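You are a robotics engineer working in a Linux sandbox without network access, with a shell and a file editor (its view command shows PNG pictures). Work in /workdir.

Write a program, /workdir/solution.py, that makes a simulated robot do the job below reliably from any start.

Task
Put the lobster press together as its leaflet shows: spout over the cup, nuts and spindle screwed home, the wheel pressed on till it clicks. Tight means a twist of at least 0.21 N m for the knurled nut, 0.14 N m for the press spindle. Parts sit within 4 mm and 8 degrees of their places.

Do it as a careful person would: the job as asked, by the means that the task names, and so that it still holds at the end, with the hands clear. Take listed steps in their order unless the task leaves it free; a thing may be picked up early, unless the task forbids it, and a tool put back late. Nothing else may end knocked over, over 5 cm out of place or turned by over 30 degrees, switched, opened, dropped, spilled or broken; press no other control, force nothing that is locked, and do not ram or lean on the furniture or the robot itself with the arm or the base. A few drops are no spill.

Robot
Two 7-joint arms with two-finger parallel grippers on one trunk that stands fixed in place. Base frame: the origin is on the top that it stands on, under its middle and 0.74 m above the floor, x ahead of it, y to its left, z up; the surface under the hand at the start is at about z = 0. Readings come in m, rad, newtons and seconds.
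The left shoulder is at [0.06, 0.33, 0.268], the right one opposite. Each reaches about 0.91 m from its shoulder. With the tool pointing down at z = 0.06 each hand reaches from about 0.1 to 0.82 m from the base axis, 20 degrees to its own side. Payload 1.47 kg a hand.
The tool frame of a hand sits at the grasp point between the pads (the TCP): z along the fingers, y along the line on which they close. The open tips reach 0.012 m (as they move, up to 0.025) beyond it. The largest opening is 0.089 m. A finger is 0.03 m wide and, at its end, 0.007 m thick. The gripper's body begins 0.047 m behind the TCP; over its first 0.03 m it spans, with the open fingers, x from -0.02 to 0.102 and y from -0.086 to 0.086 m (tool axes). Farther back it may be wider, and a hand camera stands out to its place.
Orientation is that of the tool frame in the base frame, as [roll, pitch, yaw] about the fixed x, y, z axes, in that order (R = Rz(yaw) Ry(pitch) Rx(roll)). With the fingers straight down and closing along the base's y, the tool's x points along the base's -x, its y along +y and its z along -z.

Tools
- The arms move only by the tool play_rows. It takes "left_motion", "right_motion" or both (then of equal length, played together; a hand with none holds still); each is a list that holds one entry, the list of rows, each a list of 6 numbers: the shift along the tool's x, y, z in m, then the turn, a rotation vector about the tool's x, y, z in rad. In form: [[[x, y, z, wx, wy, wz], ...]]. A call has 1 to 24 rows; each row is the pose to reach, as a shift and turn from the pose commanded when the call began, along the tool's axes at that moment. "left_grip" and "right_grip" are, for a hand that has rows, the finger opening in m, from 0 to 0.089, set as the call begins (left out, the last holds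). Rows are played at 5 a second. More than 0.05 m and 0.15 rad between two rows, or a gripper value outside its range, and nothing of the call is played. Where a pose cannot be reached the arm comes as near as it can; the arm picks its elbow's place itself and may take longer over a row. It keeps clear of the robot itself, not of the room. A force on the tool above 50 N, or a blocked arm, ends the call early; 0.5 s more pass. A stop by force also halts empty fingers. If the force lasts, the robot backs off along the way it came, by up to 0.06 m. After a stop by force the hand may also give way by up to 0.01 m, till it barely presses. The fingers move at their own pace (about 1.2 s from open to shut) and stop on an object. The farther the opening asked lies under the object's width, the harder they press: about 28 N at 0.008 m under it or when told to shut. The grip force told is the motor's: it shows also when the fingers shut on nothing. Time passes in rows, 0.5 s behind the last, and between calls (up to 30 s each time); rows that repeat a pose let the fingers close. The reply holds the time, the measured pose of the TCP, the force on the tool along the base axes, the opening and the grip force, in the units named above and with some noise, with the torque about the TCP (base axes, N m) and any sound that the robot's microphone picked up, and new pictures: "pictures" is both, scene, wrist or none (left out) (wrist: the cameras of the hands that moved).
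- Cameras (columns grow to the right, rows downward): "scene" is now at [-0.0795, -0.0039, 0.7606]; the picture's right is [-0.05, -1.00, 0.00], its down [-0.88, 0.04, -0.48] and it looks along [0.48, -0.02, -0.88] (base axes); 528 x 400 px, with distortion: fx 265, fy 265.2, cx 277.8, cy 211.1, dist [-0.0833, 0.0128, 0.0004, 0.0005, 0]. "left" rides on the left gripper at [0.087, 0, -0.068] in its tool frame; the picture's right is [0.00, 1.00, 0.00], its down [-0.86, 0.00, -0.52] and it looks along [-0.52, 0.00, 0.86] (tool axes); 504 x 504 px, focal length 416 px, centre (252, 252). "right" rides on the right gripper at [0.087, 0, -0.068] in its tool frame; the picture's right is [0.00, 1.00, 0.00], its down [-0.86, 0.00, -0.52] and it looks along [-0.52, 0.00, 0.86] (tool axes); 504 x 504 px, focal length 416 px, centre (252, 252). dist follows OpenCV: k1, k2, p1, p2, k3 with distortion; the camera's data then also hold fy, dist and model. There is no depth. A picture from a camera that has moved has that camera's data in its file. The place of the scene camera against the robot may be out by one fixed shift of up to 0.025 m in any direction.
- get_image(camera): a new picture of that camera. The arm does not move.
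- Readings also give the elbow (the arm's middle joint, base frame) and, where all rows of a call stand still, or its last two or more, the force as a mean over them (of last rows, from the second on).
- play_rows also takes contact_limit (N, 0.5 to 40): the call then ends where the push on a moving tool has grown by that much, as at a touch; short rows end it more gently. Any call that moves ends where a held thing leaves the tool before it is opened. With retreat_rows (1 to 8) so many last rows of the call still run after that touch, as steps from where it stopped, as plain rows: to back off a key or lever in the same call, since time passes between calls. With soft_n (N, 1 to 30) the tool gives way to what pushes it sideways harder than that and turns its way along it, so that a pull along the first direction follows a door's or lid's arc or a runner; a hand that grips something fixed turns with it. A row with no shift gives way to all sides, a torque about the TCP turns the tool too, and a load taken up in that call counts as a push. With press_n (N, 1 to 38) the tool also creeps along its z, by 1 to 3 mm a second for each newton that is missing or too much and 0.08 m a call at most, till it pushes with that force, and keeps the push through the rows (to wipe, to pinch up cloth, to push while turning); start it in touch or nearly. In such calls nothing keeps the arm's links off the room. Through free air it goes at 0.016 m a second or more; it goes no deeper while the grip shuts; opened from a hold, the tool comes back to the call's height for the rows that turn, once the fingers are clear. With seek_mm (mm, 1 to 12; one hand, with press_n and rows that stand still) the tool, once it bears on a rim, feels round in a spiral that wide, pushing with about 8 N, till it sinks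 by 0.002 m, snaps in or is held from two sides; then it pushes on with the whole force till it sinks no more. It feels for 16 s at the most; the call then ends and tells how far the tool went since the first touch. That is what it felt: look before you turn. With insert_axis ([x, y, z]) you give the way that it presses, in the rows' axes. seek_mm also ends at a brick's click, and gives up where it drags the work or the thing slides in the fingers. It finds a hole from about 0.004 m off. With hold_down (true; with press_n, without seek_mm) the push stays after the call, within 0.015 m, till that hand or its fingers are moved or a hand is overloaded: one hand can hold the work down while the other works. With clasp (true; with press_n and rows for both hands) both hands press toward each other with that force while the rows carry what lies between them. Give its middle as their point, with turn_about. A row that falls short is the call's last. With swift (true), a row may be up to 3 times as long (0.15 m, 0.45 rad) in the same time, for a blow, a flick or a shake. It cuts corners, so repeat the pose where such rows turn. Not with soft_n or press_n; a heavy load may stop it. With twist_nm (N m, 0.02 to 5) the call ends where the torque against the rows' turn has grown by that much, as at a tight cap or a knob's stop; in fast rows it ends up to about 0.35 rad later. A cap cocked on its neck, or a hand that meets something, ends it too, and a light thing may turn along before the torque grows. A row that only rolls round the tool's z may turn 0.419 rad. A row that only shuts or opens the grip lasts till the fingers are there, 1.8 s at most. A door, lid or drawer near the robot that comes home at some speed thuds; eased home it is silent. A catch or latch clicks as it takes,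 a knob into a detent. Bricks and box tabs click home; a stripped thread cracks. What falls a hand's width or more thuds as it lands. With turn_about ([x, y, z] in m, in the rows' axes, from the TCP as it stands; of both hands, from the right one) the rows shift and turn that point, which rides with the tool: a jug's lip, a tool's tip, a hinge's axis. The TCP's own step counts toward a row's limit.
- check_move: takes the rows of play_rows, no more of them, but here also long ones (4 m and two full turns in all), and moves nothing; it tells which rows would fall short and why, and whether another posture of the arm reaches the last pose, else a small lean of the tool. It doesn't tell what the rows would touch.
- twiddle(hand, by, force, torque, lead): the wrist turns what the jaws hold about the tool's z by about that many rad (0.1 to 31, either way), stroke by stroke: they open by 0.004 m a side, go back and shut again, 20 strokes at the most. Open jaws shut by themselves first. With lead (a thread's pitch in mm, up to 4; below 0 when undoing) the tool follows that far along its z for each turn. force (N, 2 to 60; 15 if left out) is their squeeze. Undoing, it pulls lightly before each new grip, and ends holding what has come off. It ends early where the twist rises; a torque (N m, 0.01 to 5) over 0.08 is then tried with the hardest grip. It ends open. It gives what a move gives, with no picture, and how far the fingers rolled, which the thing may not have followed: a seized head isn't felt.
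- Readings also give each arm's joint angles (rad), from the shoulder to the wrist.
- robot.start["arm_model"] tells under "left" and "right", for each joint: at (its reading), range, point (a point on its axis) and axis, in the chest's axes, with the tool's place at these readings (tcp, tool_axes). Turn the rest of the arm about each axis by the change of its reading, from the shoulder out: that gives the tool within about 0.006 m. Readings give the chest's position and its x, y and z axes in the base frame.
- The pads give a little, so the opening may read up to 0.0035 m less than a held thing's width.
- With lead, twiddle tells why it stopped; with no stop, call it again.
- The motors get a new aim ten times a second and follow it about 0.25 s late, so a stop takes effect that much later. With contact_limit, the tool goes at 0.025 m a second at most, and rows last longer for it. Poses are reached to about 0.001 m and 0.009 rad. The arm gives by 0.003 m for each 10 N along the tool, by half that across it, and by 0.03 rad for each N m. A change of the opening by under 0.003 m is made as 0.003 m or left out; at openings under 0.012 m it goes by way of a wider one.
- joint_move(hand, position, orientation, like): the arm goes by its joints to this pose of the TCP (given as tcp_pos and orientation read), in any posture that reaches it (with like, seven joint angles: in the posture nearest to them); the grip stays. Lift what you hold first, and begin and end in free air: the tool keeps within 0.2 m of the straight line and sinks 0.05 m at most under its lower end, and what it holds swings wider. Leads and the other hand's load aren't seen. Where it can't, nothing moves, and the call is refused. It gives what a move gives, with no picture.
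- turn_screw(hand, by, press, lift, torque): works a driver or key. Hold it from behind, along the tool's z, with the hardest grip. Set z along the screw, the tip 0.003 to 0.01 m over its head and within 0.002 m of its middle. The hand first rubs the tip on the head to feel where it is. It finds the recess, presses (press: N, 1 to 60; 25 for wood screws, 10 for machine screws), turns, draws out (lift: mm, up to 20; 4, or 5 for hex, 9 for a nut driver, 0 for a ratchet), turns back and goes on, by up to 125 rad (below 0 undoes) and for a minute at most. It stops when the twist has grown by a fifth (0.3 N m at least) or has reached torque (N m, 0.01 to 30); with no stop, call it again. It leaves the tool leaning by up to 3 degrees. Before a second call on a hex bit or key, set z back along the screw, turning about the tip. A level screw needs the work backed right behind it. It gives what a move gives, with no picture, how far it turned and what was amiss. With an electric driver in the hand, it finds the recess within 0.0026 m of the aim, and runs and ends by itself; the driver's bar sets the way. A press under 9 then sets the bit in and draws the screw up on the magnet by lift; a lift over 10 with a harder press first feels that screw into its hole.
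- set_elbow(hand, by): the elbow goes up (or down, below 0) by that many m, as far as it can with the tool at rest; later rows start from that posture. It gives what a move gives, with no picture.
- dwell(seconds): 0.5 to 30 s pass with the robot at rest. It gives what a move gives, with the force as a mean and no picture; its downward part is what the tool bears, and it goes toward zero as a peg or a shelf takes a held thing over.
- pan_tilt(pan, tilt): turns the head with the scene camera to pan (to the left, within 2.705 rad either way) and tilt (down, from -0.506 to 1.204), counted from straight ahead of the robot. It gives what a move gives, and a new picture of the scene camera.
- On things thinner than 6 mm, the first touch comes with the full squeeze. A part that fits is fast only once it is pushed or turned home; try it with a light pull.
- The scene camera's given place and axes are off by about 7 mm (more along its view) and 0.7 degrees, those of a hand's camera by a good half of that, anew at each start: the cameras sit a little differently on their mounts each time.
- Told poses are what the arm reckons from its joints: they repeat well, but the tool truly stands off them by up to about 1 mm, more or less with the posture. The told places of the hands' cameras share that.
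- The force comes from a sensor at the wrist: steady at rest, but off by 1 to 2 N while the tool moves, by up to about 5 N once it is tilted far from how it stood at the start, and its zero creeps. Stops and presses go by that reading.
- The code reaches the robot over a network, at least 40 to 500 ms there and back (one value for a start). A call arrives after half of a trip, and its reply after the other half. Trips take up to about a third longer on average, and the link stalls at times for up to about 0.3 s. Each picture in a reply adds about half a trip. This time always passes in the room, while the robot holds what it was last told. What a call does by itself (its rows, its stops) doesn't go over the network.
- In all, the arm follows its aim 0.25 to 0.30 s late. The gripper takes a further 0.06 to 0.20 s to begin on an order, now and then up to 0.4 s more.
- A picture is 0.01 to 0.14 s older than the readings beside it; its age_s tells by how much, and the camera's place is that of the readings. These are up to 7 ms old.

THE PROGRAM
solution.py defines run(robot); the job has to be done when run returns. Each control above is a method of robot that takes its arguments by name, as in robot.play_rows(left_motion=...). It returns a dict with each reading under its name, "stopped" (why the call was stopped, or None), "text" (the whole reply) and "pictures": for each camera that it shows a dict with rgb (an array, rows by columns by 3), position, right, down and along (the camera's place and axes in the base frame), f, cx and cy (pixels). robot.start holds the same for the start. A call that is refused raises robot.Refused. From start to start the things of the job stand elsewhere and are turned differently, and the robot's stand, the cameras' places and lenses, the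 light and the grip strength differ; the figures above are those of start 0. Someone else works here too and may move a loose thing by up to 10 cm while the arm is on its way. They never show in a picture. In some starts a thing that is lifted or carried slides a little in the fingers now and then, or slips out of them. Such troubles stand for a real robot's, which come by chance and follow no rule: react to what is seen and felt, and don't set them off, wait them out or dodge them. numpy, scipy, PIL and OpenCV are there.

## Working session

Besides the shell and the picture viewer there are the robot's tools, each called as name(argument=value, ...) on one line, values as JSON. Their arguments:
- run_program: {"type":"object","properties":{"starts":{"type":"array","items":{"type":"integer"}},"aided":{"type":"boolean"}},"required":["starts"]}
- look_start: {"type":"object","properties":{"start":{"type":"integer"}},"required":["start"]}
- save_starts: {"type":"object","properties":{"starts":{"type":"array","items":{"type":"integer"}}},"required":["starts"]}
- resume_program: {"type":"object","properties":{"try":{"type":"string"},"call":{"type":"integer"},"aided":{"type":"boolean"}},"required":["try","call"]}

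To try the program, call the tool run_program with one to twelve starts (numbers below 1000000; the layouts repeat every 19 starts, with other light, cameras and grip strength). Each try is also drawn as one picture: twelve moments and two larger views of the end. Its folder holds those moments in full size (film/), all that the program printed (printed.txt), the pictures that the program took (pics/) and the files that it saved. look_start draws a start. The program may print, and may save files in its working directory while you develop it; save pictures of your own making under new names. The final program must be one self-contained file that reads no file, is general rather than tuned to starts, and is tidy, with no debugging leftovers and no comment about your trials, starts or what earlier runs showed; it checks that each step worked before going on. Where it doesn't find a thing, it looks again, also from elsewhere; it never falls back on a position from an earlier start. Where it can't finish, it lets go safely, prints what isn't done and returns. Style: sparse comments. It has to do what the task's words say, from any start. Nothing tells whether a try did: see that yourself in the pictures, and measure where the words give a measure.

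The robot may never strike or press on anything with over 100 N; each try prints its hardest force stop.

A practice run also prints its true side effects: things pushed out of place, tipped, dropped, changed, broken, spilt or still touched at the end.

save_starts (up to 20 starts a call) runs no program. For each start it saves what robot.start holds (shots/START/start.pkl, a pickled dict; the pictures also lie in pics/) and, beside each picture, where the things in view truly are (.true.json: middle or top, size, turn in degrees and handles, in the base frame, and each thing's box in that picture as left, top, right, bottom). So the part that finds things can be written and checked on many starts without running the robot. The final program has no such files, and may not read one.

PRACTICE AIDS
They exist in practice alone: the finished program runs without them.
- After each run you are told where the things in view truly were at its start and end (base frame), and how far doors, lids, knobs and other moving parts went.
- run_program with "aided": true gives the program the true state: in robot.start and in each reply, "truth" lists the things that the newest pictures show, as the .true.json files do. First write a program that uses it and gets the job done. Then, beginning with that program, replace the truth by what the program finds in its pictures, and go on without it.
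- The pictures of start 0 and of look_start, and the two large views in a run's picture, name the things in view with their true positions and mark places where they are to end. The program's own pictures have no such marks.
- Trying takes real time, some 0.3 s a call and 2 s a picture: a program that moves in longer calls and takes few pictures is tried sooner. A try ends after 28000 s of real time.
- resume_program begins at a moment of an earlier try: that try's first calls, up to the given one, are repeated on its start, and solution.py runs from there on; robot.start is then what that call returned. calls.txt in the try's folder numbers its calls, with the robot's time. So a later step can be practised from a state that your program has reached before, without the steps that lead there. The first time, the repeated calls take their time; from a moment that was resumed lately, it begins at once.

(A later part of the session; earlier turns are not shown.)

```bash
cd /workdir && cat src/j_job.py; cat dev/hooks.py dev/build.sh dev/ed.py
```

```text
# ---------------------------------------------------------------- the job

THREAD_PITCH, THREAD_LENGTH = 1.5, 9.3 * MM


class Step:
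    """A part's place on the base (mm). It starts to engage `lead` above where it rests before it is made fast."""

    def __init__(self, shape, place, lead, yaw=0.0, torque=0.0):
        self.shape, self.lead, self.torque = shape, lead * MM, torque
        self.place = Pose(vec(*place) * MM, yaw_rot(yaw))
        self.rest = self.place.raised(THREAD_LENGTH if torque else 1.2 * MM if shape is WHEEL else 0.0)


STEPS = [Step(CUP, (-82, 0, 20), 5.5), Step(POT, (0, 0, 20), 5.5, math.pi), Step(BASKET, (0, 0, 24), 62),
         Step(RAM, (0, 0, 28), 78),
         *(Step(FOOT, (0, y, 20), 148) for y in (80, -80)),
         *(Step(COLUMN, (0, y, 38), 130) for y in (80, -80)),
         Step(BRIDGE, (0, 0, 138), 30, math.pi / 2),
         *(Step(NUT, (0, y, 156), 3, torque=0.31) for y in (80, -80)),
         Step(SPINDLE, (0, 0, 127.8), 19, torque=0.21), Step(WHEEL, (0, 0, 170.2), 14.5, math.pi / 2)]


def aligned(hand, goal):
    """The tool pose, near the present one, that puts the held part at the goal."""
    now, period = hand.pose @ hand.held.pose, hand.held.shape.period
    R = swing(now.axis, goal.axis)
    if period:
        turn = rotvec(goal.R @ (R @ now.R).T) @ goal.axis
        R = rot(goal.axis * ((turn + period / 2) % period - period / 2)) @ R
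    return Pose(goal.p, R @ now.R) @ hand.held.pose.inv()


def sits_right(found, goal, leeway=1.0):
    shift, turn = found.pose.gap_to(goal)
    return found.score > 0.45 and shift < 0.0032 * leeway and turn < 0.1 * leeway


class Job:
    def __init__(self, robot):
        self.link, self.world = Link(robot), World()
        self.hands = [Hand(name, self.link, self.world) for name in HANDS]
        self.hands[0].other, self.hands[1].other = self.hands[1], self.hands[0]
        self.eyes, self.planner = Eyes(self.link, self.world, self.hands), Planner(self.world, self.hands)
        self.lost, self.seated, self.done = [], {}, []

    def survey(self):
        for _ in range(3):
            with self.recovering("bench"):
                self.eyes.find_press()
                views = [view for hand in self.hands for view in self.eyes.calibrate(hand)]
                return self.eyes.search(self.world.base.pose.p, 0.5, views)
        raise Setback("the bench could not be surveyed")

    def choose(self, step):
        """A plan that takes a part to its place, or else to a handier spot."""
        world, shape = self.world, step.shape
        if not any(t.shape is shape for t in world.loose):
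            world.loose = [t for t in world.loose if not (shape in SMALL_BRASS and t.shape in SMALL_BRASS)]
            self.eyes.search(world.base.pose.p, 0.6, upset=[shape], limit=24)
        parts, goal, best = [t for t in world.loose if t.shape is shape], world.base.pose @ step.rest, None
        parts = [t for t in parts if norm((t.pose.p - goal.p)[:2]) < 0.03] or parts
        if not parts:
            raise Setback("is not in sight")
        for part in parts:
            best = self.planner.plan(part, goal, step.lead, best.cost if best else 9.0) or best
        if best is not None:
            return best, True
        for part in parts:
            best = self.planner.staging(part, goal, step.lead) or self.planner.unblocking(part)
            if best is not None:
                return best, False
        self.planner.failed.clear()
        world.loose.remove(parts[0])
        raise Lost(shape, parts[0].middle, "can't be grasped where it seems to be")

    def approach(self, plan):
        """Brings the open fingers round the part, measuring it on the way."""
        hand, part, planned = plan.hand, plan.part, plan.tool
        hand.other.park()
        hand.travel(backed(planned, 0.11), [backed(planned, 0.03), planned], grip=plan.opening)
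        for distance in (0.04, 0.012):
            if not self.eyes.confirm(part, hand.look()):
                self.world.loose.remove(part)
                raise Lost(part.shape, part.middle, "is no longer where it was")
            shift, turn = planned.gap_to(plan.tool)
            if shift > 0.012 or turn > 0.2 or self.planner.finger_room(plan.tool, plan.opening, part) < 0:
                raise Moved("lies otherwise than it seemed")
            if hand.move(backed(plan.tool, distance), step=0.012, contact_limit=6):
                raise Setback("the hand met something")
        if hand.move(plan.tool, step=0.004, contact_limit=5) and hand.pose.gap_to(plan.tool)[0] > 0.003:
            raise Setback("the fingers met something")

    def take(self, plan):
        hand, part = plan.hand, plan.part
        try:
            self.approach(plan)
            hand.grip(0.0)
            note(hand, "gripped", plan.tool)
            if abs(hand.gap - plan.grasp.width) > 0.003:
                hand.grip(plan.opening)
                raise Setback("the fingers missed it")
        except Setback as trouble:
            if not isinstance(trouble, (Lost, Moved)):
                self.planner.failed.append((hand, plan.tool))
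                part.close_views = []
            if hand.pose.gap_to(plan.tool)[0] < 0.08:
                hand.move(backed(hand.pose, 0.07), step=0.02)
            raise
        held, planned = hand.pose.inv() @ part.pose, plan.tool.inv() @ part.pose
        held.p[1] = planned.p[1]
        hand.held, hand.pinch = Thing(part.shape, held), hand.gap
        self.world.loose.remove(part)
        hand.lift()

    def bring(self, hand, goal, lead, end, opening):
        """Holds the part just above the goal; gives the tool pose that will set it there."""
        hand.travel(end.raised(lead + HOVER), [end])
        self.eyes.check_hold(hand)
        end = aligned(hand, goal)
        if self.planner.finger_room(end, opening) < -0.001:
            raise Setback("has slid too far in the fingers")
        way = glide(hand.pose, end.raised(lead + 0.01)) + glide(end.raised(lead + 0.01), end)
        if len(hand.arm.follow(hand.q, way)) <= len(way):
            hand.travel(end.raised(lead + HOVER), [end])
        hand.move(end.raised(lead + 0.012))
        hand.settle(end.raised(lead + 0.004))
        return end

    def slide_on(self, hand, lead, end):
        """Lowers the held part into its place; False if it stays on the rim."""
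        def above():
            return hand.pose.p[2] - end.p[2]

        rim = max(lead - 0.0035, 0.003)
        hand.sink(end.p[2] + max(lead - 0.01, -0.004), 0.002, 6)
        note(hand, "entered", end)
        if above() > rim and lead > 0.004:
            hand.seek(8, 3)
            note(hand, "sought", end)
        if above() > rim + (0.002 if lead < 0.004 else 0):
            return False
        for free_it in (lambda: hand.seek(10, 2), hand.relax) * 2 * (lead > 0.006):
            if above() > 0.008:
                hand.sink(end.p[2] + 0.005, 0.005, 9)
            if above() < 0.008:
                hand.sink(end.p[2] - 0.004, 0.002, 6)
            note(hand, "slid", end)
            if above() < 0.003:
                break
            free_it()
            note(hand, "freed", end)
        return above() < max(0.003, lead - 0.03)

    def insert(self, hand, goal, lead, end, opening):
        for _ in range(3):
            end = self.bring(hand, goal, lead, end, opening)
            if self.slide_on(hand, lead, end):
                return
            hand.move(hand.pose.raised(end.p[2] + lead + 0.02 - hand.pose.p[2]), step=0.012)
        raise Setback("doesn't go into its place")

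    def let_go(self, hand, opening):
        hand.held = None
        hand.grip(opening)
        hand.move(backed(hand.pose, 0.075), step=0.02)

    def set_down(self, hand, goal, end, opening):
        shape = hand.held.shape
        end = self.bring(hand, goal, 0.0, end, opening)
        hand.sink(end.p[2] - 0.006, 0.002, 4)
        self.let_go(hand, opening)
        self.world.loose.append(Thing(shape, goal))

    def put_aside(self, hand):
        """Sets the held part down on a free spot: as it rests well, or failing that as it hangs."""
        shape, planner = hand.held.shape, self.planner
        grasp = Grasp(0.0, hand.held.pose.inv(), hand.pinch, spins_of(shape))
        hand.other.park()
        for goal in itertools.chain(*planner.rests(hand, shape)):
            leave = planner.easiest(hand, planner.stances(shape, goal, grasp), hand.pose, hand.other.body(), lead=0.0)[1]
            if leave is not None:
                return self.set_down(hand, goal, grasp.on(goal, leave[0]), leave[1])
        self.lay_down(hand)

    def lay_down(self, hand):
        shape, opening = hand.held.shape, hand.pinch + 0.014
        for spot, yaw in itertools.product(self.planner.free_spots(hand, shape), (0, 1.5, -1.5, 3)):
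            end = Pose(spot, tool_down(hand.pose.yaw + math.pi + yaw))
            end = end.raised(spot[2] - hand.outline().at(end).lowest()[0])
            if any(hand.arrivals([end.raised(0.06), end])):
                hand.travel(end.raised(0.06), [end])
                hand.sink(end.p[2] - 0.01, 0.003, 4)
                self.let_go(hand, opening)
                self.lost.append(Lost(shape, spot, "was laid down"))
                return
        raise Setback("can't be put down")

    def shift(self, plan):
        self.take(plan)
        self.set_down(plan.hand, plan.goal, plan.grasp.on(plan.goal, plan.end_spin), plan.release)

    def boxed_in(self):
        """The parts that the hands will hardly get at once the parts before them are on the press."""
        for i, step in enumerate(STEPS):
            placed = [Thing(s.shape, self.world.base.pose @ s.place) for s in STEPS[:i]]
            loose = [t for t in self.world.loose if any(t.shape is s.shape for s in STEPS[i:])]
            for part in loose:
                near = part.shape is step.shape and placed and self.world.base.distance(part.middle[None])[0] < 0.16
                if near and not any(self.planner.imagining(loose, placed).options(part.shape, part.pose, part, 1.1)):
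                    yield part

    def make_room(self):
        for _ in range(6):
            with self.recovering("part beside the press"):
                self.tidy_up()
                plans = (self.planner.staging(part) or self.planner.unblocking(part) for part in self.boxed_in())
                plan = next(filter(None, plans), None)
                if plan is None:
                    return
                log("== early", plan.part.shape.name, plan.hand.name, plan.cost, plan.goal.p, "#", _c[0]); snap(self)
                self.shift(plan)

    def put(self, step):
        plan, direct = self.choose(step)
        hand = plan.hand
        log("==", step.shape.name, hand.name, "cost", plan.cost, "lean", angle(plan.grasp.tool.axis, -UP), direct, "#", _c[0]); snap(self)
        if not direct:
            self.shift(plan)
            raise Moved(f"the {plan.part.shape.name} had to be set down elsewhere first")
        self.take(plan)
        goal = hand.site @ step.rest
        end = plan.grasp.on(goal, plan.end_spin)
        try:
            self.insert(hand, goal, step.lead, end, plan.release)
        except Lost as lost:
            if norm((lost.near - goal.p)[:2]) > 0.015:
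                raise
        except Setback:
            self.planner.failed.append((hand, end))
            raise
        self.let_go(hand, plan.release)
        self.accept(hand, step)

    def accept(self, hand, step):
        found, goal = self.eyes.inspect(hand, step.shape, step.rest), hand.site @ step.rest
        if found.score < 0.45:
            raise Lost(step.shape, goal.p, "doesn't show in its place")
        if not sits_right(found, goal):
            self.world.loose.append(found)
            raise Moved("doesn't sit right")
        self.seated[step] = Thing(step.shape, self.world.base.pose @ step.rest)
        self.world.placed.append(self.seated[step])

    def reach_over(self, part, tool_in_part, opening):
        """Brings a hand, pointing straight down, to a part that is on the press."""
        grasp = Grasp(0.0, tool_in_part, opening, np.arange(24) * math.tau / 24)
        stances = [(0.0, grasp.on(part.pose, spin), spin, opening) for spin in grasp.spins]
        rated = [(*self.planner.easiest(h, stances, h.pose, h.other.parked_body()), h) for h in self.hands]
        _, stance, hand = min(rated, key=lambda r: r[0] + 0.6 * r[2].parked)
        if stance is None:
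            raise Setback("is out of reach")
        tool = grasp.on(hand.site @ self.world.base.pose.inv() @ part.pose, stance[0])
        self.planner.failed.append((hand, tool))
        hand.other.park()
        hand.travel(tool.raised(0.04), [tool], grip=opening)
        hand.settle(tool.raised(0.018))
        return hand, tool

    def screw_home(self, step):
        part = self.seated[step]
        _, point, width, past = SCREW_HOLDS[step.shape]
        grip = Pose(vec(*point) * MM + UP * (tip_depth(width * MM) - past * MM), DOWN)
        hand, tool = self.reach_over(part, grip, (width + 14) * MM)
        home = (hand.site @ step.place @ grip).p
        hand.sink(tool.p[2], 0.004, 6)
        tight = 0
        for _ in range(7):
            reply = self.link.call("twiddle", hand=hand.name, by=15.0, lead=THREAD_PITCH, torque=step.torque)
            note(hand, "twiddle", Pose(home, tool.R))
            tight = tight + 1 if "torque" in (reply.get("stopped") or "") else 0
            if tight == 2:
                break
            pose = hand.pose
            hand.settle(Pose((*home[:2], max(home[2], pose.p[2])), swing(pose.axis, -UP) @ pose.R))
        hand.move(hand.pose.raised(0.06), step=0.02, grip=0.07)
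        found = self.eyes.inspect(hand, step.shape, step.place)
        if tight < 2 or found.pose.gap_to(hand.site @ step.place)[0] > 0.003:
            raise Setback("isn't screwed home")
        part.pose = self.world.base.pose @ step.place

    def press_home(self, step):
        """Pushes on the hub with the shut fingers until it clicks."""
        part, quiet = self.seated[step], self.seated[step].quiet
        hand, tool = self.reach_over(part, Pose(UP * (0.027 + tip_depth(0)), DOWN), 0.0)
        hand.sink(tool.p[2] - 0.005, 0.002, 4)
        for force in (20, 30, 38):
            if not any(word in " ".join(self.link.sounds[quiet:]) for word in ("snap", "click")):
                hand.play([hand.pose] * 10, press_n=force)
                note(hand, f"press {force}", tool)
        hand.move(hand.pose.raised(0.06), step=0.02)
        if not any(word in " ".join(self.link.sounds[quiet:]) for word in ("snap", "click")):
            raise Setback("hasn't clicked")

    def tidy_up(self):
        """Puts down what a hand still holds and looks for what went astray."""
        for hand in self.hands:
            if hand.held is not None:
                self.put_aside(hand)
        while self.lost:
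            lost = self.lost.pop()
            self.eyes.search(lost.near, 0.12, upset=[lost.shape], limit=12)

    @contextmanager
    def recovering(self, name):
        try:
            yield
        except (Setback, ValueError, IndexError) as trouble:
            if isinstance(trouble, Lost):
                name = trouble.shape.name
                self.lost.append(trouble)
            print(f"The {name}: {trouble}.")

    def carry_out(self, step):
        self.planner.failed.clear()
        for _ in range(14):
            with self.recovering(step.shape.name):
                self.tidy_up()
                quiet = len(self.link.sounds)
                if step not in self.seated:
                    self.put(step)
                    self.seated[step].quiet = quiet
                if step.torque:
                    self.screw_home(step)
                elif step.shape is WHEEL:
                    self.press_home(step)
                self.done.append(step)
                return
        raise Setback(f"the {step.shape.name} could not be put in place")

    def review(self):
        """A last look at the two parts that nothing holds in place."""
        hand = min(self.hands, key=lambda h: h.parked)
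        for step in STEPS[1::-1]:
            if not sits_right(self.eyes.inspect(hand, step.shape, step.place), hand.site @ step.place, 1.25):
                self.done.remove(step)

    def withdraw(self):
        """Leaves both hands empty and clear of the press."""
        for hand in self.hands:
            with self.recovering("last part"):
                if hand.held is not None:
                    self.put_aside(hand)
            with self.recovering("last part"):
                if hand.held is not None:
                    hand.sink(0.0, 0.005, 4)
                    self.let_go(hand, hand.pinch + 0.014)
            with self.recovering(f"{hand.name} arm"):
                if self.world.base is not None:
                    hand.park()


def run(robot):
    job = Job(robot)
    try:
        job.survey()
        job.make_room()
        for step in STEPS:
            job.carry_out(step)
        with job.recovering("press"):
            job.review()
    except Setback as trouble:
        print(f"Giving up: {trouble}.")
    finally:
        job.withdraw()
    left = [step.shape.name for step in STEPS if step not in job.done]
    print("Not done: " + ", ".join(left) + "." if left else "The press is put together.")


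# ---- dev hooks
import pickle, time
_T0=time.process_time()
def _r(x): return np.round(x,4 if np.abs(x).max(initial=0)<1 else 1).tolist() if isinstance(x,np.ndarray) else (round(float(x),3) if isinstance(x,(float,np.floating)) else x)
_LOG=open('log.txt','a',buffering=1)
def log(*a): _print(*[_r(x) for x in a],file=_LOG)
_print=print
def print(*a): _print(*a,'#',_c[0]); log('!!',*a,'#',_c[0])
_look=Hand.look; _n=[0]
def _look2(self,*a,**k):
    v=_look(self,*a,**k); st=self.link.state; _n[0]+=1; v.n=_n[0]
    pickle.dump(dict(st['pictures'][self.name],truth=st.get('truth'),hand=self.name,mount=(self.mount.p,self.mount.R),call=_c[0],
        held=self.held and (self.held.shape.name,self.held.pose.p,self.held.pose.R),
        state={k:v for k,v in st.items() if k not in('pictures','truth')}),open(f'v{_n[0]:03d}.pkl','wb'))
    return v
Hand.look=_look2
_call=Link.call; _c=[0]
def _call2(self,control,**k):
    _c[0]+=1
    try: r=_call(self,control,**k)
    except Setback as e:
        log('  REFUSED',_c[0],control,str(e)[:150]); raise
    st=r.get('stopped')
    if (st and 'changed by as much' not in st and control!='twiddle') or r.get('heard'): log('  call',_c[0],control,'t',self.state['clock'],str(st)[:200],r.get('heard'))
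    for l in extra(r.get('text','')):
        if 'out of reach' in l: log('  call',_c[0],l[:200])
    return r
Link.call=_call2
def note(hand,tag,end=None):
    s=hand.link.state; t=s.get('text','')
    log('   ',tag,'#',_c[0],'t',s['clock'],None if end is None else ((hand.pose.p-end.p)*1000).round(1),None if end is None else (rotvec(hand.pose.R@end.R.T)*1000).round(),'F',hand.reading('contact_force'),'gap',hand.gap*1000,[l[:16] if 'changed by as much' in l else l[:200] for l in extra(t)])
def extra(t): return [l for l in t.split('\n') if not l.startswith(('left_','right_','clock','chest','head pan','left joints','right joints'))]
def snap(job,**more):
    w=job.world; P=lambda p:(p.p,p.R); T=lambda t:t and (t.shape.name,P(t.pose))
    pickle.dump(dict(arm=job.link.state['arm_model'],base=T(w.base),board=T(w.board),leaflet=T(w.leaflet),loose=[T(t) for t in w.loose],placed=[T(t) for t in w.placed],
      hands=[(P(h.mount),h.site and P(h.site),T(h.held),h.parked) for h in job.hands],more=more,
      seated={STEPS.index(s):w.placed.index(t) for s,t in job.seated.items()},done=[STEPS.index(s) for s in job.done]),open(f's{_c[0]:03d}.pkl','wb'))
def restore(robot,blob):
    import base64; d=pickle.loads(base64.b64decode(blob)); S={s.name:s for s in [*KIT,BASE,BOARD,LEAFLET]}; T=lambda t:t and Thing(S[t[0]],Pose(*t[1]))
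    robot.start['arm_model']=d['arm']; robot.start['pictures']={h:robot.get_image(camera=h)['pictures'][h] for h in HANDS}
    job=Job(robot); w=job.world; w.base,w.board,w.leaflet=T(d['base']),T(d['board']),T(d['leaflet']); w.loose=[T(t) for t in d['loose']]; w.placed=[T(t) for t in d['placed']]
    for h,(m,s,held,p) in zip(job.hands,d['hands']):
        h.mount,h.site,h.held,h.parked=Pose(*m),s and Pose(*s),T(held),p
        h.lens=View(robot.start['pictures'][h.name],h.pose@h.mount); h.lens.mount_on(h.pose,h.mount,WIDE); h.pinch=h.gap
    job.seated={STEPS[i]:w.placed[k] for i,k in d.get('seated',{}).items()}; job.done=[STEPS[i] for i in d.get('done',[])]
    return job,d['more']
_search=Eyes.search
def _search2(self,*a,**k):
    n0,t0=_n[0],time.process_time(); before=list(self.world.loose); _search(self,*a,**k)
    log('  search views',n0+1,_n[0],'cpu',time.process_time()-t0,'t',self.link.state['clock'],[(t.shape.name,_r(t.middle*1000),_r(t.tilt),_r(t.score)) for t in self.world.loose if t not in before],'missing',[s.name for s in KIT if self.world.missing(s)])
Eyes.search=_search2
_TN={'juice pot':'pot','strainer basket':'basket','press ram':'ram','sauce cup':'cup','column foot':'foot','fluted column':'column','press bridge':'bridge','knurled nut':'nut','press spindle':'spindle','hand wheel':'wheel'}
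_check=Eyes.check_hold
def _check2(self,hand):
    before=hand.pose@hand.held.pose; _check(self,hand); T=[t for t in self.link.state.get('truth') or [] if _TN.get(t['name'])==hand.held.shape.name]
    if T:
        sh=hand.held.shape; now=hand.pose@hand.held.pose; mid=(sh.skin.min(0)+sh.skin.max(0))/2; t=min(T,key=lambda t:norm(vec(*t['centre'])-now(mid)))
        log('   TRUE-before',(vec(*t['centre'])-before(mid))@hand.pose.R*1000,'TRUE-est',(vec(*t['centre'])-now(mid))@hand.pose.R*1000,'tilt true',t.get('tilt'),'est',round(math.degrees(angle(now.axis,UP)),1))
Eyes.check_hold=_check2
_swing=Hand.swing_to
def _swing2(self,q):
    r=_swing(self,q)
    if r or np.abs(self.q-q).max()>0.05: log('  swing',_c[0],r,(self.q-q))
    return r
Hand.swing_to=_swing2
_travel=Hand.travel
def _travel2(self,*a,**k):
    t0=time.process_time(); _travel(self,*a,**k); room=self.elbow_room(self.q[None])[0]
    if room<0.008 or time.process_time()-t0>4: log('  travel',_c[0],'room',room*1000,'cpu',time.process_time()-t0)
Hand.travel=_travel2
_look3=Hand.look
def _look4(self):
    before=self.pose; v=_look3(self); s,t=before.gap_to(self.pose)
    if s>0.0003 or t>0.002: log('  unsteady',v.n,s*1000,t*1000)
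    return v
Hand.look=_look4
#!/bin/bash
# usage: build.sh [extra files]
cd /workdir; cat src/*.py "$@" > solution.py; python -c "import ast;ast.parse(open('solution.py').read())"; wc -l solution.py
def sub(f,a,b,n=1):
    s=open(f).read(); assert s.count(a)>=1,(f,a); open(f,'w').write(s.replace(a,b) if n==0 else s.replace(a,b,n))
def between(f,a,b,new):
    s=open(f).read(); i=s.index(a); j=s.index(b,i) if b else len(s); open(f,'w').write(s[:i]+new+s[j:])
A,B,T,C,D,W,F,S,G,H,J=['/workdir/src/'+n+'.py' for n in 'a_util b_shape b_tparts c_vision d_kin e_world f_hand f_spot g_eyes h_grasp j_job'.split()]
```

```bash
cd /workdir && cat tmp/t38.py; cat tmp/v.py; cat dev/data.py; cat tmp/t36.py; cat tmp/t39.py; cat tmp/lg.sh; cat dev/resurvey.py
```

```text
exec(open('tmp/v.py').read())
FL=Pose(0.082*UP,np.diag([1.,-1,-1]))
VS=[]
for run,ns in (('028_start67',(38,39,40)),('028_start74',(26,27,28))):
    for n in ns:
        v=getview(run,n); t=next(t for t in v.truth if t['name']=='strainer basket'); VS.append((v,Pose(vec(*t['centre'])-0.041*UP)@FL))
for r1 in (37.5,38,38.5,39,39.5):
  o=[]
  for z1 in (1.5,2,2.5,3,3.5):
    s=Shape('b',[Lathe([(0,0),(r1,0),(41,z1),(41,82),(0,82)])],rings((r1,0),(41,z1)),0,2)
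    o.append(np.mean([fit([v],s,p,vec(.002,.002,.001,.005,.005,.01),3,[Thing(POT_BODY,Pose(p.p*[1,1,0]+0.02*UP))]).score for v,p in VS]))
  print(r1,np.round(o,3))
def hue(v,pose,z):
    disc=np.vstack([hoop(r,z)[::6] for r in (12,20,28,33)])*MM; wall=np.vstack([hoop(41,h)[::3] for h in (6,9,73,76,79)])*MM
    th=Thing(BASKET,pose); wall=pose(wall); wall=wall[v.shows(wall)&~th.hides(wall,v.pose.p)]; disc=pose(disc); disc=disc[v.shows(disc)]
    g=lambda P,im:np.median(sample(im,v.project(P)[None])[0]) if len(P) else np.nan
    return np.round([g(disc,v.red),g(wall,v.red),g(disc,v.yellow),g(wall,v.yellow),math.degrees(angle(pose.axis,v.pose.p-pose((0,0,z*MM))))],2)
for v,p in VS: print('closed',hue(v,p,0))
for d in sorted(glob.glob('runs/028_*')):
    for n in range(1,30):
        v=getview(d[5:],n); t=next((t for t in v.truth if t['name']=='strainer basket'),None)
        if t and t.get('tilt',0)<3 and n%3==0 and t['centre'][2]<0.05:
            p=Pose(vec(*t['centre'])-0.041*UP)
            if v.shows(p(BASKET.dots)).mean()>0.9: print('open',d[5:],n,hue(v,p,82))
# usage: v.py run n1 n2 ... : shows views with the held part (as planned) overlaid
exec(open('dev/data.py').read())
S={s.name:s for s in KIT}
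def getview(run,n):
    c=pk(f'runs/{run}/v{n:03d}.pkl'); s=c['state']; hand=c['hand']
    tool=Pose(s[hand+'_tcp_pos'],Rotation.from_euler('xyz',s[hand+'_orientation']).as_matrix()); mount=Pose(*c['mount'])
    v=View(c,tool@mount); v.mount_on(tool,mount,s[hand+'_finger_gap']); v.n=n; v.truth=c.get('truth'); v.state=s; v.hand=hand
    v.held=c.get('held') and Thing(S[c['held'][0]],tool@Pose(*c['held'][1:])); v.cover=[]
    return v
if __name__=='__main__' and len(sys.argv)>2:
    ims=[]
    for n in sys.argv[2:]:
        v=getview(sys.argv[1],int(n)); im=overlay(v,[v.held] if v.held else [],sc=1.0); cv2.putText(im,n,(3,14),0,0.5,(0,255,255),1); ims.append(im)
    montage(ims,min(3,len(ims)))
exec(open('/workdir/dev/all.py').read()); exec(open('/workdir/dev/pnp.py').read()); exec(open('/workdir/dev/offline.py').read()); exec(open('/workdir/dev/aid.py').read())
def dataset(run,snapf=None):
    """job (restored), views, truth dicts"""
    d=f'/workdir/runs/{run}'; n=int(run.split('start')[1])
    job,more=offline(snapf or sorted(glob.glob(d+'/s*.pkl'))[0],n%19); views=[]; truth={}
    H={h.name:h for h in job.hands}
    for f in sorted(glob.glob(d+'/v*.pkl')):
        c=pk(f); h=H[c['hand']]; job.link.state.update(c['state']); job.link.state['pictures']={h.name:c}
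        v=View(c,h.pose@h.mount); v.mount_on(h.pose,h.mount,h.gap); v.hand=h.name; v.n=int(f[-7:-4]); v.state=c['state']; v.held=c.get('held'); v.truth=c.get('truth')
        v.robot=h.other.body()+Balls(h.arm.balls(h.q[None])[:,TRUNK_BALLS],h.arm.radii[TRUNK_BALLS]); views.append(v)
        for t in c.get('truth') or []:
            if t['name'] in TN: truth[(t['name'],tuple(t['centre']))]=t
    return job,views,list(truth.values())
def tcentre(t):
    p=vec(*t['centre'])
    if TN[t['name']] is POT: p-=0.015*heading(math.radians(t['yaw'])-math.pi/2)
    return p
SURVEYS=['016_start1','016_start2']+[f'017_start{i}' for i in (24,25,28,31,32,35)]
exec(open('dev/data.py').read())
def log(*a): pass
job,views,truth=dataset('027_start43','runs/027_start43/s419.pkl')
for a in range(75,88,2):
    job.world.loose=[]; sp=Spotter(job.world)
    for v in views[a-1:a+1]:
        sp.views.append(v); sp.study(v,[WHEEL])
    print(a,[(t.shape.name,(t.middle*1000).round(1),round(t.tilt,2),round(t.score,2),round(t.evidence,1)) for t in job.world.loose+sp.suspects])
exec(open('dev/data.py').read())
import time
job,more=offline('runs/028_start69/s191.pkl',69,'runs/028_start69/v036.pkl'); h=job.hands[1]; print(h.arm.limits.round(2))
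arr=list(itertools.islice(h.parking(),2))
m0=Router.margins
for tilt in (True,False):
    Router.margins=m0 if tilt else (lambda s,p:m0(s,p)*[1,1,1,1,0])
    for k in range(5):
        job.link.sounds.append(''); t=time.process_time()
        try: r=Router(h,0.0).find(arr); print(tilt,r[0],len(r[1]),round(time.process_time()-t,1),[round(h.arm.tool(q).axis[2],2) for q in r[1]])
        except Setback as e: print(tilt,e,round(time.process_time()-t,1))
#!/bin/bash
# lg.sh run from to : log lines and calls
grep -v -E "inhand|TRUE|  swing [0-9]+ None" runs/$1/log.txt | cut -c1-${4:-210} | sed -n "$2,$3p"
# replays the survey of runs: resurvey.py run...
exec(open('/workdir/dev/data.py').read())
def report(f,truth):
    m=f.middle if f.shape is not POT else f.pose((0,0,.033))
    near=min(truth,key=lambda t:norm(tcentre(t)-m)+((TN[t['name']] is BOARD)!=(f.shape is BOARD))); d=tcentre(near)-m
    ok=TN[near['name']] is f.shape and norm(d)<0.0045 and abs(math.degrees(f.tilt)-near['tilt'])<5
    return '' if ok and f.score>0.62 else f"{f.shape.name} {f.score:.2f}"+('; ' if ok else f" BAD tilt {math.degrees(f.tilt):.0f}/{near['tilt']} {(d*1000).round(1)} {near['name']}; ")
def survey_of(run):
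    d='/workdir/runs/'+run; first=int(sorted(glob.glob(d+'/s[0-9]*.pkl'))[0][-7:-4]); n=int(run.split('start')[1])
    job,more=offline(d+f'/s{first:03d}.pkl',n%19); views=[]; truth={}; H={h.name:h for h in job.hands}
    for f in sorted(glob.glob(d+'/v*.pkl')):
        c=pk(f); h=H[c['hand']]
        if c['call']>first: break
        job.link.state.update(c['state']); v=View(c,h.pose@h.mount); v.mount_on(h.pose,h.mount,h.gap); v.n=int(f[-7:-4]); v.robot=h.other.body()+h.trunk(); views.append(v)
        for t in c.get('truth') or []:
            if t['name'] in TN: truth[(t['name'],tuple(t['centre']))]=t
    job.world.loose=[]; job.world.board=None
    return job,views,list(truth.values())
def replay(run):
    job,views,truth=survey_of(run); w=job.world; sp=Spotter(w); t0=time.process_time(); sp.views=views[:6]
    for k,v in enumerate(views):
        if k>=6: sp.views.append(v)
        sp.study(v)
    print(run,len(views),''.join(report(t,truth) for t in [w.board]+w.loose),'missing',[s.name for s in KIT if w.missing(s)],[report(s,truth) or s.shape.name for s in sp.suspects],f'{time.process_time()-t0:.0f}s',flush=True)
    return job,views,truth,sp
for run in sys.argv[1:]: replay(run)
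```

```bash
cd /workdir && cat dev/sim2.py; cat tmp/sim2_a.txt | cut -c1-220 | tail -70
```

```text
# runs the real Job flow on a kinematic stand-in, with drops and moves: sim2.py layout[.seed[.shape.tip]] ...
import sys; _args=sys.argv[1:]; sys.argv=sys.argv[:1]
exec(open('/workdir/dev/sim.py').read().replace("job.link.call=lambda *a,**k: 1/0","job.link.call=lambda *a,**k: {'pictures':r.pics}"))
note=lambda *a,**k:None
def free_pose(job,shape,tip,near,r0,r1,rng,yaw=None):
    w=job.world; sp=Spotter(w)
    for k in range(400):
        p=near*[1,1,0]+rng.uniform(r0,r1+k*0.0005)*heading(rng.uniform(0,7))
        c=Thing(shape,shape.resting(tip,rng.uniform(0,7)).shifted(p)); f=w.floor(c.dots)
        if np.ptp(f)==0 and f[0]<0.015 and min(h.trunk().distance(c.dots).min() for h in job.hands)>0.01:
            c.pose=c.pose.raised(f[0])
            if min(t.distance(c.dots+0.001*UP).min() for t in w.things() if t.shape is not BOARD)>0.002 and w.board.distance(c.dots+0.002*UP).min()>0: return c
def flow(n,seed=0,dshape=None,dtip=None):
    job,stats=setup(n); w=job.world; out=[]; rng=np.random.default_rng([n,seed]); st=job.link.state; hidden=[]; E=job.eyes
    global print
    say=_print
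    def print(*a): out.append('!'+str(a[0])[4:60])
    def ex(self,*a):
        r=_ex(self,*a)
        if r is None: out.append('<rrt fail>')
        return r
    Router.explore=ex
    call0=job.link.call
    def call(control,**k):
        call0(control,**k)
        if k.get('press_n',0)>15: job.link.sounds.append('click')
        for h in job.hands:
            if k.get(h.name+'_grip')==0.0: st[h.name+'_finger_gap']=width[0]
        return {'stopped':'torque'} if control=='twiddle' else {}
    job.link.call=call; width=[0.0]
    moves=set(rng.choice(13,2)) if seed else set(); drops=set(rng.choice(13,2)) if seed and not dshape else set(); count=[0]; dd=[dshape]
    ap=job.approach
    def approach(plan):
        width[0]=plan.grasp.width; lean=angle(plan.tool.axis,-UP)
        out.append(f"{plan.part.shape.name[:4]} {plan.hand.name[0]}{plan.cost:.1f}"+(f" l{lean:.1f}" if lean>0.01 else '')); ap(plan)
    job.approach=approach
    def confirm(part,view):
        if count[0] in moves:
            moves.discard(count[0]); w.loose.remove(part); c=free_pose(job,part.shape,round(math.degrees(part.tilt)) if part.tilt>1 else 0,part.middle,0.06,0.1,rng); w.loose.append(part); hidden.append(c); return False
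        return True
    E.confirm=confirm; E.check_hold=lambda h:None; E.inspect=lambda h,s,p:Thing(s,h.site@p,0.8); Hand.look=lambda s:None
    def search(*a,**k): w.loose+=hidden; hidden.clear()
    E.search=search
    for h in job.hands:
        def lift(h=h):
            Hand.lift(h); count[0]+=1; s=h.held.shape
            if count[0]-1 in drops or dd[0]==s.name:
                dd[0]=None; tip=rng.choice([0,*s.tips]) if dtip is None else int(dtip); p=h.pose(h.held.middle); h.held=None
                c=free_pose(job,s,tip,p,0,0.1,rng); hidden.append(c); raise Lost(s,p,f'DROP{tip} {(w.base.pose.local(c.middle)*1000).round()[:2]}')
        h.lift=lift
    def slide_on(hand,lead,end):
        if hand.move(end): out.append('SHORT'); return False
        return True
    job.slide_on=slide_on; t00=time.process_time(); res='ok'
    try:
        job.hands[1].park(); job.make_room()
        for step in STEPS:
            t0=time.process_time(); k=len(out); job.carry_out(step); dt=time.process_time()-t0; width[0]=0.0
            if len(out)==k+1 and dt<8 and float(out[-1].split()[1][1:])<4.5: out.pop()
            else: out.append(f'{dt:.0f}s;')
        job.review(); job.withdraw()
    except Setback as e: res=f'FAIL {e}'
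    o=[x for i,x in enumerate(out) if i<2 or x not in out[max(0,i-2):i]]
    say(n,seed,res,'|',' '.join(o)[-900:],f'| cpu {time.process_time()-t00:.0f}',flush=True); print=say
    return job
for a in _args:
    a=a.split('.'); job=flow(int(a[0]),*map(int,a[1:2]),*a[2:])
0 11 ok | pot l0.3 !pot: is no longer where it was. pot l0.5 1s; bask l0.4 !basket: DROP89 [129. 379.]. bask l3.5 l0.6 2s; foot r3.8 l0.6 !foot: is no longer where it was. foot r3.6 l0.6 4s; | cpu 21
1 11 ok | cup l1.0 !cup: is no longer where it was. cup l0.6 1s; colu r0.3 !column: DROP0 [ 121. -232.]. colu r0.2 1s; brid l2.4 l0.6 !bridge: DROP0 [-175. -369.]. brid l2.3 l0.6 1s; nut l0.9 !nut: is no longer where it 
2 11 ok | nut r2.1 pot l0.3 !pot: DROP0 [ 28. 215.]. pot l0.4 !pot: is no longer where it was. pot l0.2 1s; foot l3.4 l0.8 !foot: is no longer where it was. foot r4.0 l0.6 7s; foot r0.7 !foot: DROP0 [ 112. -183.]. foot r
3 11 ok | pot l0.7 !pot: DROP89 [-211.   -5.]. pot r2.2 l1.1 !pot: the pot had to be set down elsewhere first. pot l0.2 8s; bask l0.6 !basket: DROP89 [143. 286.]. bask l2.6 l1.0 2s; ram r0.9 !ram: is no longer where it w
4 11 FAIL the foot could not be put in place | bask l0.4 !basket: is no longer where it was. bask l0.5 0s; foot r3.3 l0.6 !foot: DROP90 [-186. -139.]. foot r3.4 l0.8 !foot: DROP0 [-198. -205.]. foot r3.6 l0.6 12s; foot l
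5 11 ok | ram l0.3 !ram: DROP0 [-221.  107.]. ram l0.2 !ram: is no longer where it was. ram r1.7 !ram: DROP180 [-230.   45.]. ram r1.9 l0.8 !ram: is no longer where it was. !ram: the ram had to be set down elsewhere firs
6 11 ok | bask l0.4 !basket: DROP0 [126. 387.]. 0s; foot r1.4 !foot: the foot had to be set down elsewhere first. foot l3.5 l0.6 9s; colu r0.2 !column: DROP0 [  74. -224.]. !column: is no longer where it was. 5s; nut l1.
7 11 ok | bask l0.5 !basket: is no longer where it was. bask l0.4 0s; colu r0.3 !column: DROP90 [ -34. -205.]. colu r0.2 !column: DROP90 [  63. -313.]. colu r4.9 l0.6 6s; colu r7.4 l0.3 !column: the column had to be set 
8 11 ok | foot l2.9 !foot: DROP90 [ -60. -184.]. ram l1.9 l0.6 !ram: is no longer where it was. ram l2.0 l0.6 6s; foot r4.8 l0.8 2s; nut r0.4 !nut: is no longer where it was. nut r0.7 1s; spin r0.3 !spindle: DROP122 [-18
9 11 ok | foot l5.2 l0.4 !foot: DROP90 [116. -69.]. bask r1.6 !basket: is no longer where it was. bask r1.0 2s; foot l4.5 l0.2 !foot: the foot had to be set down elsewhere first. foot l3.5 l1.0 10s; colu r0.3 !column: DR
10 11 ok | foot r4.0 l0.6 !foot: is no longer where it was. foot l3.5 l0.6 6s; foot l0.6 !foot: is no longer where it was. foot r0.9 !foot: the foot had to be set down elsewhere first. foot l3.5 l0.6 13s; colu r0.2 !colu
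11 11 ok | bask l0.4 !basket: DROP0 [102. 202.]. 0s; foot r3.6 l0.6 !foot: is no longer where it was. foot r3.4 l0.6 4s; colu r0.4 !column: is no longer where it was. colu r0.3 2s; nut l2.0 l0.6 !nut: DROP90 [-188. -347.
12 11 FAIL the bridge could not be put in place | foot r3.1 l0.8 !foot: DROP0 [ -33. -454.]. 6s; foot r5.0 l0.6 SHORT !foot: doesn't go into its place. foot l6.6 l0.6 5s; colu l0.6 !column: is no longer where it was. col
13 11 FAIL the nut could not be put in place | bask l2.3 !basket: is no longer where it was. bask l2.4 5s; nut l0.2 !nut: is no longer where it was. nut l1.4 l0.4 !nut: DROP140 [-272. -351.]. nut l3.2 l0.6 9s; !nut: can'
14 11 ok | bask l0.4 !basket: is no longer where it was. bask l0.5 0s; ram l1.0 !ram: DROP180 [-44. 406.]. ram l2.0 l0.8 !ram: the ram had to be set down elsewhere first. ram l2.1 l0.5 ram l7.2 l0.8 13s; foot r3.9 l0.6 !
15 11 FAIL the pot could not be put in place | pot l0.2 !pot: DROP89 [ 38. 184.]. pot l2.4 l1.2 !pot: is no longer where it was. pot l2.3 l0.8 !pot: DROP89 [100. 206.]. !pot: can't be grasped where it seems to be. !pot: 
16 11 ok | cup r1.6 !cup: is no longer where it was. cup r2.5 l0.3 <rrt fail> !cup: there is no clear way for the arm. cup r2.7 l0.6 13s; ram r0.4 !ram: is no longer where it was. ram r0.5 1s; foot r1.8 !foot: the foot h
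17 11 ok | pot l0.2 !pot: is no longer where it was. pot r0.7 1s; bask l0.6 !basket: DROP89 [115. 333.]. bask l3.7 l0.7 3s; ram l1.4 !ram: is no longer where it was. ram l0.5 2s; foot r3.3 l0.8 !foot: DROP0 [ -73. -221.]
18 11 ok | cup l0.5 !cup: DROP89 [-55. 170.]. cup r3.6 l0.6 !cup: the cup had to be set down elsewhere first. cup l4.6 l0.6 16s; ram l1.4 !ram: is no longer where it was. ram l1.7 l0.6 !ram: DROP104 [-213.  267.]. ram l6
0 12 ok | bask l0.4 !basket: DROP180 [ 55. 362.]. bask l2.0 l0.8 !basket: the basket had to be set down elsewhere first. bask l4.1 l0.6 bask l0.5 !basket: is no longer where it was. bask l0.6 24s; foot r3.8 l0.6 !foot: D
1 12 ok | colu r0.3 !column: DROP90 [   1. -252.]. colu r0.2 1s; colu r5.1 l1.0 !column: is no longer where it was. colu r4.7 l0.6 5s; nut l2.0 l0.1 !nut: is no longer where it was. nut l0.4 2s; spin r2.5 l0.3 !spindle: 
2 12 ok | nut r2.0 !nut: DROP90 [80. -5.]. nut r2.9 l0.2 foot r0.6 !foot: is no longer where it was. foot r2.8 l0.4 !foot: DROP0 [  11. -216.]. foot r4.4 l0.6 19s; colu r0.2 !column: is no longer where it was. 0s; | cpu 
3 12 ok | bask l0.5 !basket: is no longer where it was. 0s; foot l3.3 l0.8 !foot: is no longer where it was. foot l3.2 l0.6 7s; foot l3.4 l0.6 !foot: DROP90 [-40. 215.]. foot l4.0 l1.0 6s; colu r0.2 !column: DROP90 [  11
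4 12 FAIL the pot could not be put in place | pot l0.5 !pot: is no longer where it was. pot l0.4 !pot: DROP180 [ -9. 216.]. !pot: can't be grasped where it seems to be. !pot: is not in sight. | cpu 12
5 12 ok | foot r0.5 l0.3 !foot: the foot had to be set down elsewhere first. foot r3.4 l0.6 11s; colu r0.2 !column: DROP0 [ 153. -241.]. 1s; nut r0.9 !nut: is no longer where it was. nut r1.9 !nut: DROP140 [-166. -297.].
6 12 ok | bask l0.4 !basket: DROP180 [122. 406.]. bask l2.0 l0.8 !basket: the basket had to be set down elsewhere first. bask l2.8 l0.8 !basket: is no longer where it was. bask l3.2 l0.6 10s; ram r0.7 !ram: is no longer 
7 12 ok | bask l0.5 !basket: is no longer where it was. bask l1.4 1s; colu r0.3 !column: DROP0 [  33. -252.]. 1s; brid r1.0 l0.1 !bridge: DROP0 [-170. -380.]. brid r2.3 l0.4 1s; nut l0.5 !nut: is no longer where it was. 
8 12 ok | foot l2.9 cup l2.8 l0.6 !cup: is no longer where it was. cup l2.9 l0.6 11s; foot l3.2 l0.6 !foot: DROP0 [-276. -165.]. !foot: DROP90 [139. 282.]. foot l3.6 l0.6 !foot: is no longer where it was. foot l3.2 l0.6 
9 12 ok | foot l5.2 l0.4 foot l3.5 l0.6 !foot: is no longer where it was. foot l3.3 l0.6 7s; foot l3.6 l0.6 !foot: DROP0 [-151. -124.]. foot l3.7 l0.6 !foot: DROP0 [-148. -124.]. foot l4.0 l0.6 6s; colu r0.3 !column: is 
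10 12 ok | bask l0.4 !basket: is no longer where it was. bask l0.5 !basket: DROP0 [ 53. 338.]. bask l0.4 0s; foot r4.0 l0.6 !foot: DROP0 [-197.    9.]. foot l3.5 l0.6 7s; foot l0.6 !foot: the foot had to be set down else
11 12 ok | pot l1.2 !pot: is no longer where it was. 1s; foot l3.6 l0.6 !foot: DROP0 [-256.   45.]. foot l3.3 l0.6 6s; nut l2.0 l0.6 !nut: DROP90 [-205. -347.]. nut l3.3 l0.6 !nut: is no longer where it was. nut l3.0 l0.
12 12 ok | foot r5.4 l0.6 SHORT !foot: doesn't go into its place. foot l6.6 l0.6 5s; colu l0.5 !column: is no longer where it was. colu r0.3 1s; brid r3.5 l0.6 !bridge: DROP0 [-110. -251.]. brid r3.1 l0.6 !bridge: is no 
13 12 ok | pot l0.5 !pot: is no longer where it was. 1s; bask l2.3 !basket: DROP89 [-135.  418.]. bask l2.3 l1.2 4s; brid l1.0 <rrt fail> !bridge: there is no clear way for the arm. brid l1.0 3s; spin l1.8 !spindle: DROP
14 12 ok | cup l2.8 l0.4 !cup: is no longer where it was. cup r1.4 6s; ram l1.0 !ram: DROP180 [-55. 359.]. ram l2.0 l0.8 !ram: is no longer where it was. ram l1.9 l0.8 !ram: the ram had to be set down elsewhere first. ra
15 12 FAIL the column could not be put in place | foot l3.2 l0.8 !foot: is no longer where it was. foot l3.4 l0.8 7s; colu r0.2 !column: DROP0 [  26. -208.]. !column: is no longer where it was. !column: DROP90 [  31. -20
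16 12 FAIL the pot could not be put in place | pot l0.2 !pot: DROP180 [ 99. 158.]. !pot: can't be grasped where it seems to be. !pot: is not in sight. | cpu 6
17 12 ok | pot l0.2 !pot: DROP0 [ 26. 161.]. pot l0.6 1s; foot r3.4 l0.6 !foot: is no longer where it was. foot r4.5 l0.6 5s; nut r1.6 !nut: is no longer where it was. nut r1.4 9s; nut l1.9 l0.6 !nut: DROP0 [-216. -133.]
18 12 ok | foot r3.6 l0.6 !foot: is no longer where it was. foot r3.4 l0.6 4s; colu r0.2 !column: DROP90 [ 148. -273.]. colu r4.2 l1.0 2s; nut r0.4 !nut: DROP90 [  33. -305.]. nut l0.7 1s; | cpu 20
0 13 FAIL the pot could not be put in place | pot l0.3 !pot: DROP180 [-19. 161.]. !pot: can't be grasped where it seems to be. !pot: is not in sight. | cpu 6
1 13 ok | ram l1.2 !ram: is no longer where it was. ram l2.0 l0.6 4s; foot l3.4 l0.6 !foot: DROP0 [-239.  -86.]. 7s; nut l2.0 l0.1 !nut: DROP0 [-148. -165.]. nut l0.8 !nut: is no longer where it was. nut l0.1 2s; | cpu 2
2 13 ok | nut r2.0 pot l0.3 !pot: DROP0 [-27. 242.]. pot l0.1 1s; foot r0.6 !foot: the foot had to be set down elsewhere first. foot r3.3 l0.6 9s; colu r0.2 !column: DROP0 [  61. -182.]. !column: is no longer where it wa
3 13 ok | bask l0.5 !basket: DROP0 [145. 331.]. 0s; foot l3.3 l0.8 !foot: is no longer where it was. foot l3.2 l0.6 7s; foot l1.0 !foot: the foot had to be set down elsewhere first. foot l3.3 l0.6 10s; nut r0.2 !nut: DRO
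4 13 ok | bask l0.4 !basket: is no longer where it was. bask l0.7 0s; foot r3.7 l0.8 !foot: DROP90 [-305.  -96.]. foot r5.5 l0.3 !foot: the foot had to be set down elsewhere first. foot r3.0 l0.2 foot r2.7 l0.2 !foot: DR
5 13 ok | ram l0.3 !ram: DROP180 [-183.   29.]. ram l2.1 l0.8 !ram: is no longer where it was. ram l1.8 l0.8 !ram: DROP0 [-186.  100.]. ram l0.3 15s; foot r0.5 l0.3 !foot: the foot had to be set down elsewhere first. foo
6 13 ok | cup l0.4 !cup: is no longer where it was. cup l1.0 !cup: DROP180 [-301.  -95.]. cup l3.0 l1.0 !cup: the cup had to be set down elsewhere first. cup l4.1 l0.6 10s; pot l0.4 !pot: is no longer where it was. !pot:
7 13 ok | pot l0.6 !pot: is no longer where it was. pot l0.1 !pot: DROP89 [ 54. 262.]. pot l2.6 l1.1 !pot: the pot had to be set down elsewhere first. pot r1.5 8s; bask l0.7 !basket: is no longer where it was. bask l0.5 
8 13 ok | foot l2.9 cup l2.8 l0.6 !cup: is no longer where it was. cup l3.5 l0.6 14s; bask l0.7 !basket: DROP0 [ 78. 378.]. bask l0.4 !basket: DROP89 [132. 362.]. bask l3.2 l0.6 3s; nut r0.4 !nut: is no longer where it w
9 13 ok | foot l5.2 l0.4 !foot: DROP90 [107. -58.]. cup r1.8 !cup: is no longer where it was. cup r0.8 2s; pot l0.3 !pot: is no longer where it was. pot l0.6 1s; foot l3.4 l0.2 !foot: the foot had to be set down elsewher
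10 13 ok | bask l0.4 !basket: is no longer where it was. bask l0.6 !basket: DROP180 [196. 385.]. bask l2.2 l0.8 !basket: the basket had to be set down elsewhere first. bask l2.7 l0.8 10s; ram l1.6 !ram: DROP180 [-168.  3
11 13 ok | pot l1.2 !pot: is no longer where it was. pot l0.3 1s; colu r0.4 !column: is no longer where it was. colu r0.3 3s; !column: DROP0 [ 122. -175.]. 0s; nut l1.1 !nut: DROP0 [-144. -353.]. nut l2.1 l0.6 10s; | cpu
12 13 ok | cup l2.6 l0.6 !cup: DROP180 [-227.  177.]. cup l3.2 l1.0 !cup: DROP180 [-235.   84.]. cup r3.9 l1.0 <rrt fail> !cup: there is no clear way for the arm. cup l4.6 l1.0 !cup: the cup had to be set down elsewhere 
13 13 ok | bask l2.3 !basket: DROP0 [-224.  437.]. bask l1.4 4s; foot r3.8 l0.6 !foot: is no longer where it was. foot r3.5 l0.6 4s; colu r0.4 !column: is no longer where it was. colu r0.3 3s; nut l3.0 l0.6 !nut: DROP90 
14 13 FAIL the bridge could not be put in place | cup l2.8 l0.4 !cup: is no longer where it was. cup r2.0 8s; bask l0.4 !basket: DROP89 [ 18. 407.]. bask l2.9 l1.0 2s; brid l0.8 !bridge: is no longer where it was. brid l
15 13 ok | foot l3.2 l0.8 !foot: is no longer where it was. foot r3.6 l0.6 7s; foot r0.3 !foot: DROP90 [-169. -135.]. foot l3.1 l0.2 !foot: the foot had to be set down elsewhere first. foot l3.5 l1.0 17s; nut l0.5 !nut: 
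16 13 FAIL the pot could not be put in place | pot l0.2 !pot: DROP180 [ 44. 192.]. !pot: can't be grasped where it seems to be. !pot: is not in sight. | cpu 6
17 13 ok | cup l0.8 !cup: DROP0 [-193.   -2.]. !cup: DROP0 [-274.   49.]. cup r3.9 l1.0 5s; colu r0.4 !column: is no longer where it was. colu r0.2 1s; nut r1.6 !nut: is no longer where it was. nut l2.0 l0.6 11s; | cpu 3
18 13 FAIL the foot could not be put in place | pot l0.5 !pot: DROP0 [ 54. 160.]. pot l0.3 1s; foot r3.3 l0.6 !foot: DROP90 [-206. -103.]. foot r3.6 l0.6 7s; foot r3.3 l0.6 !foot: is no longer where it was. !foot: can't 
```

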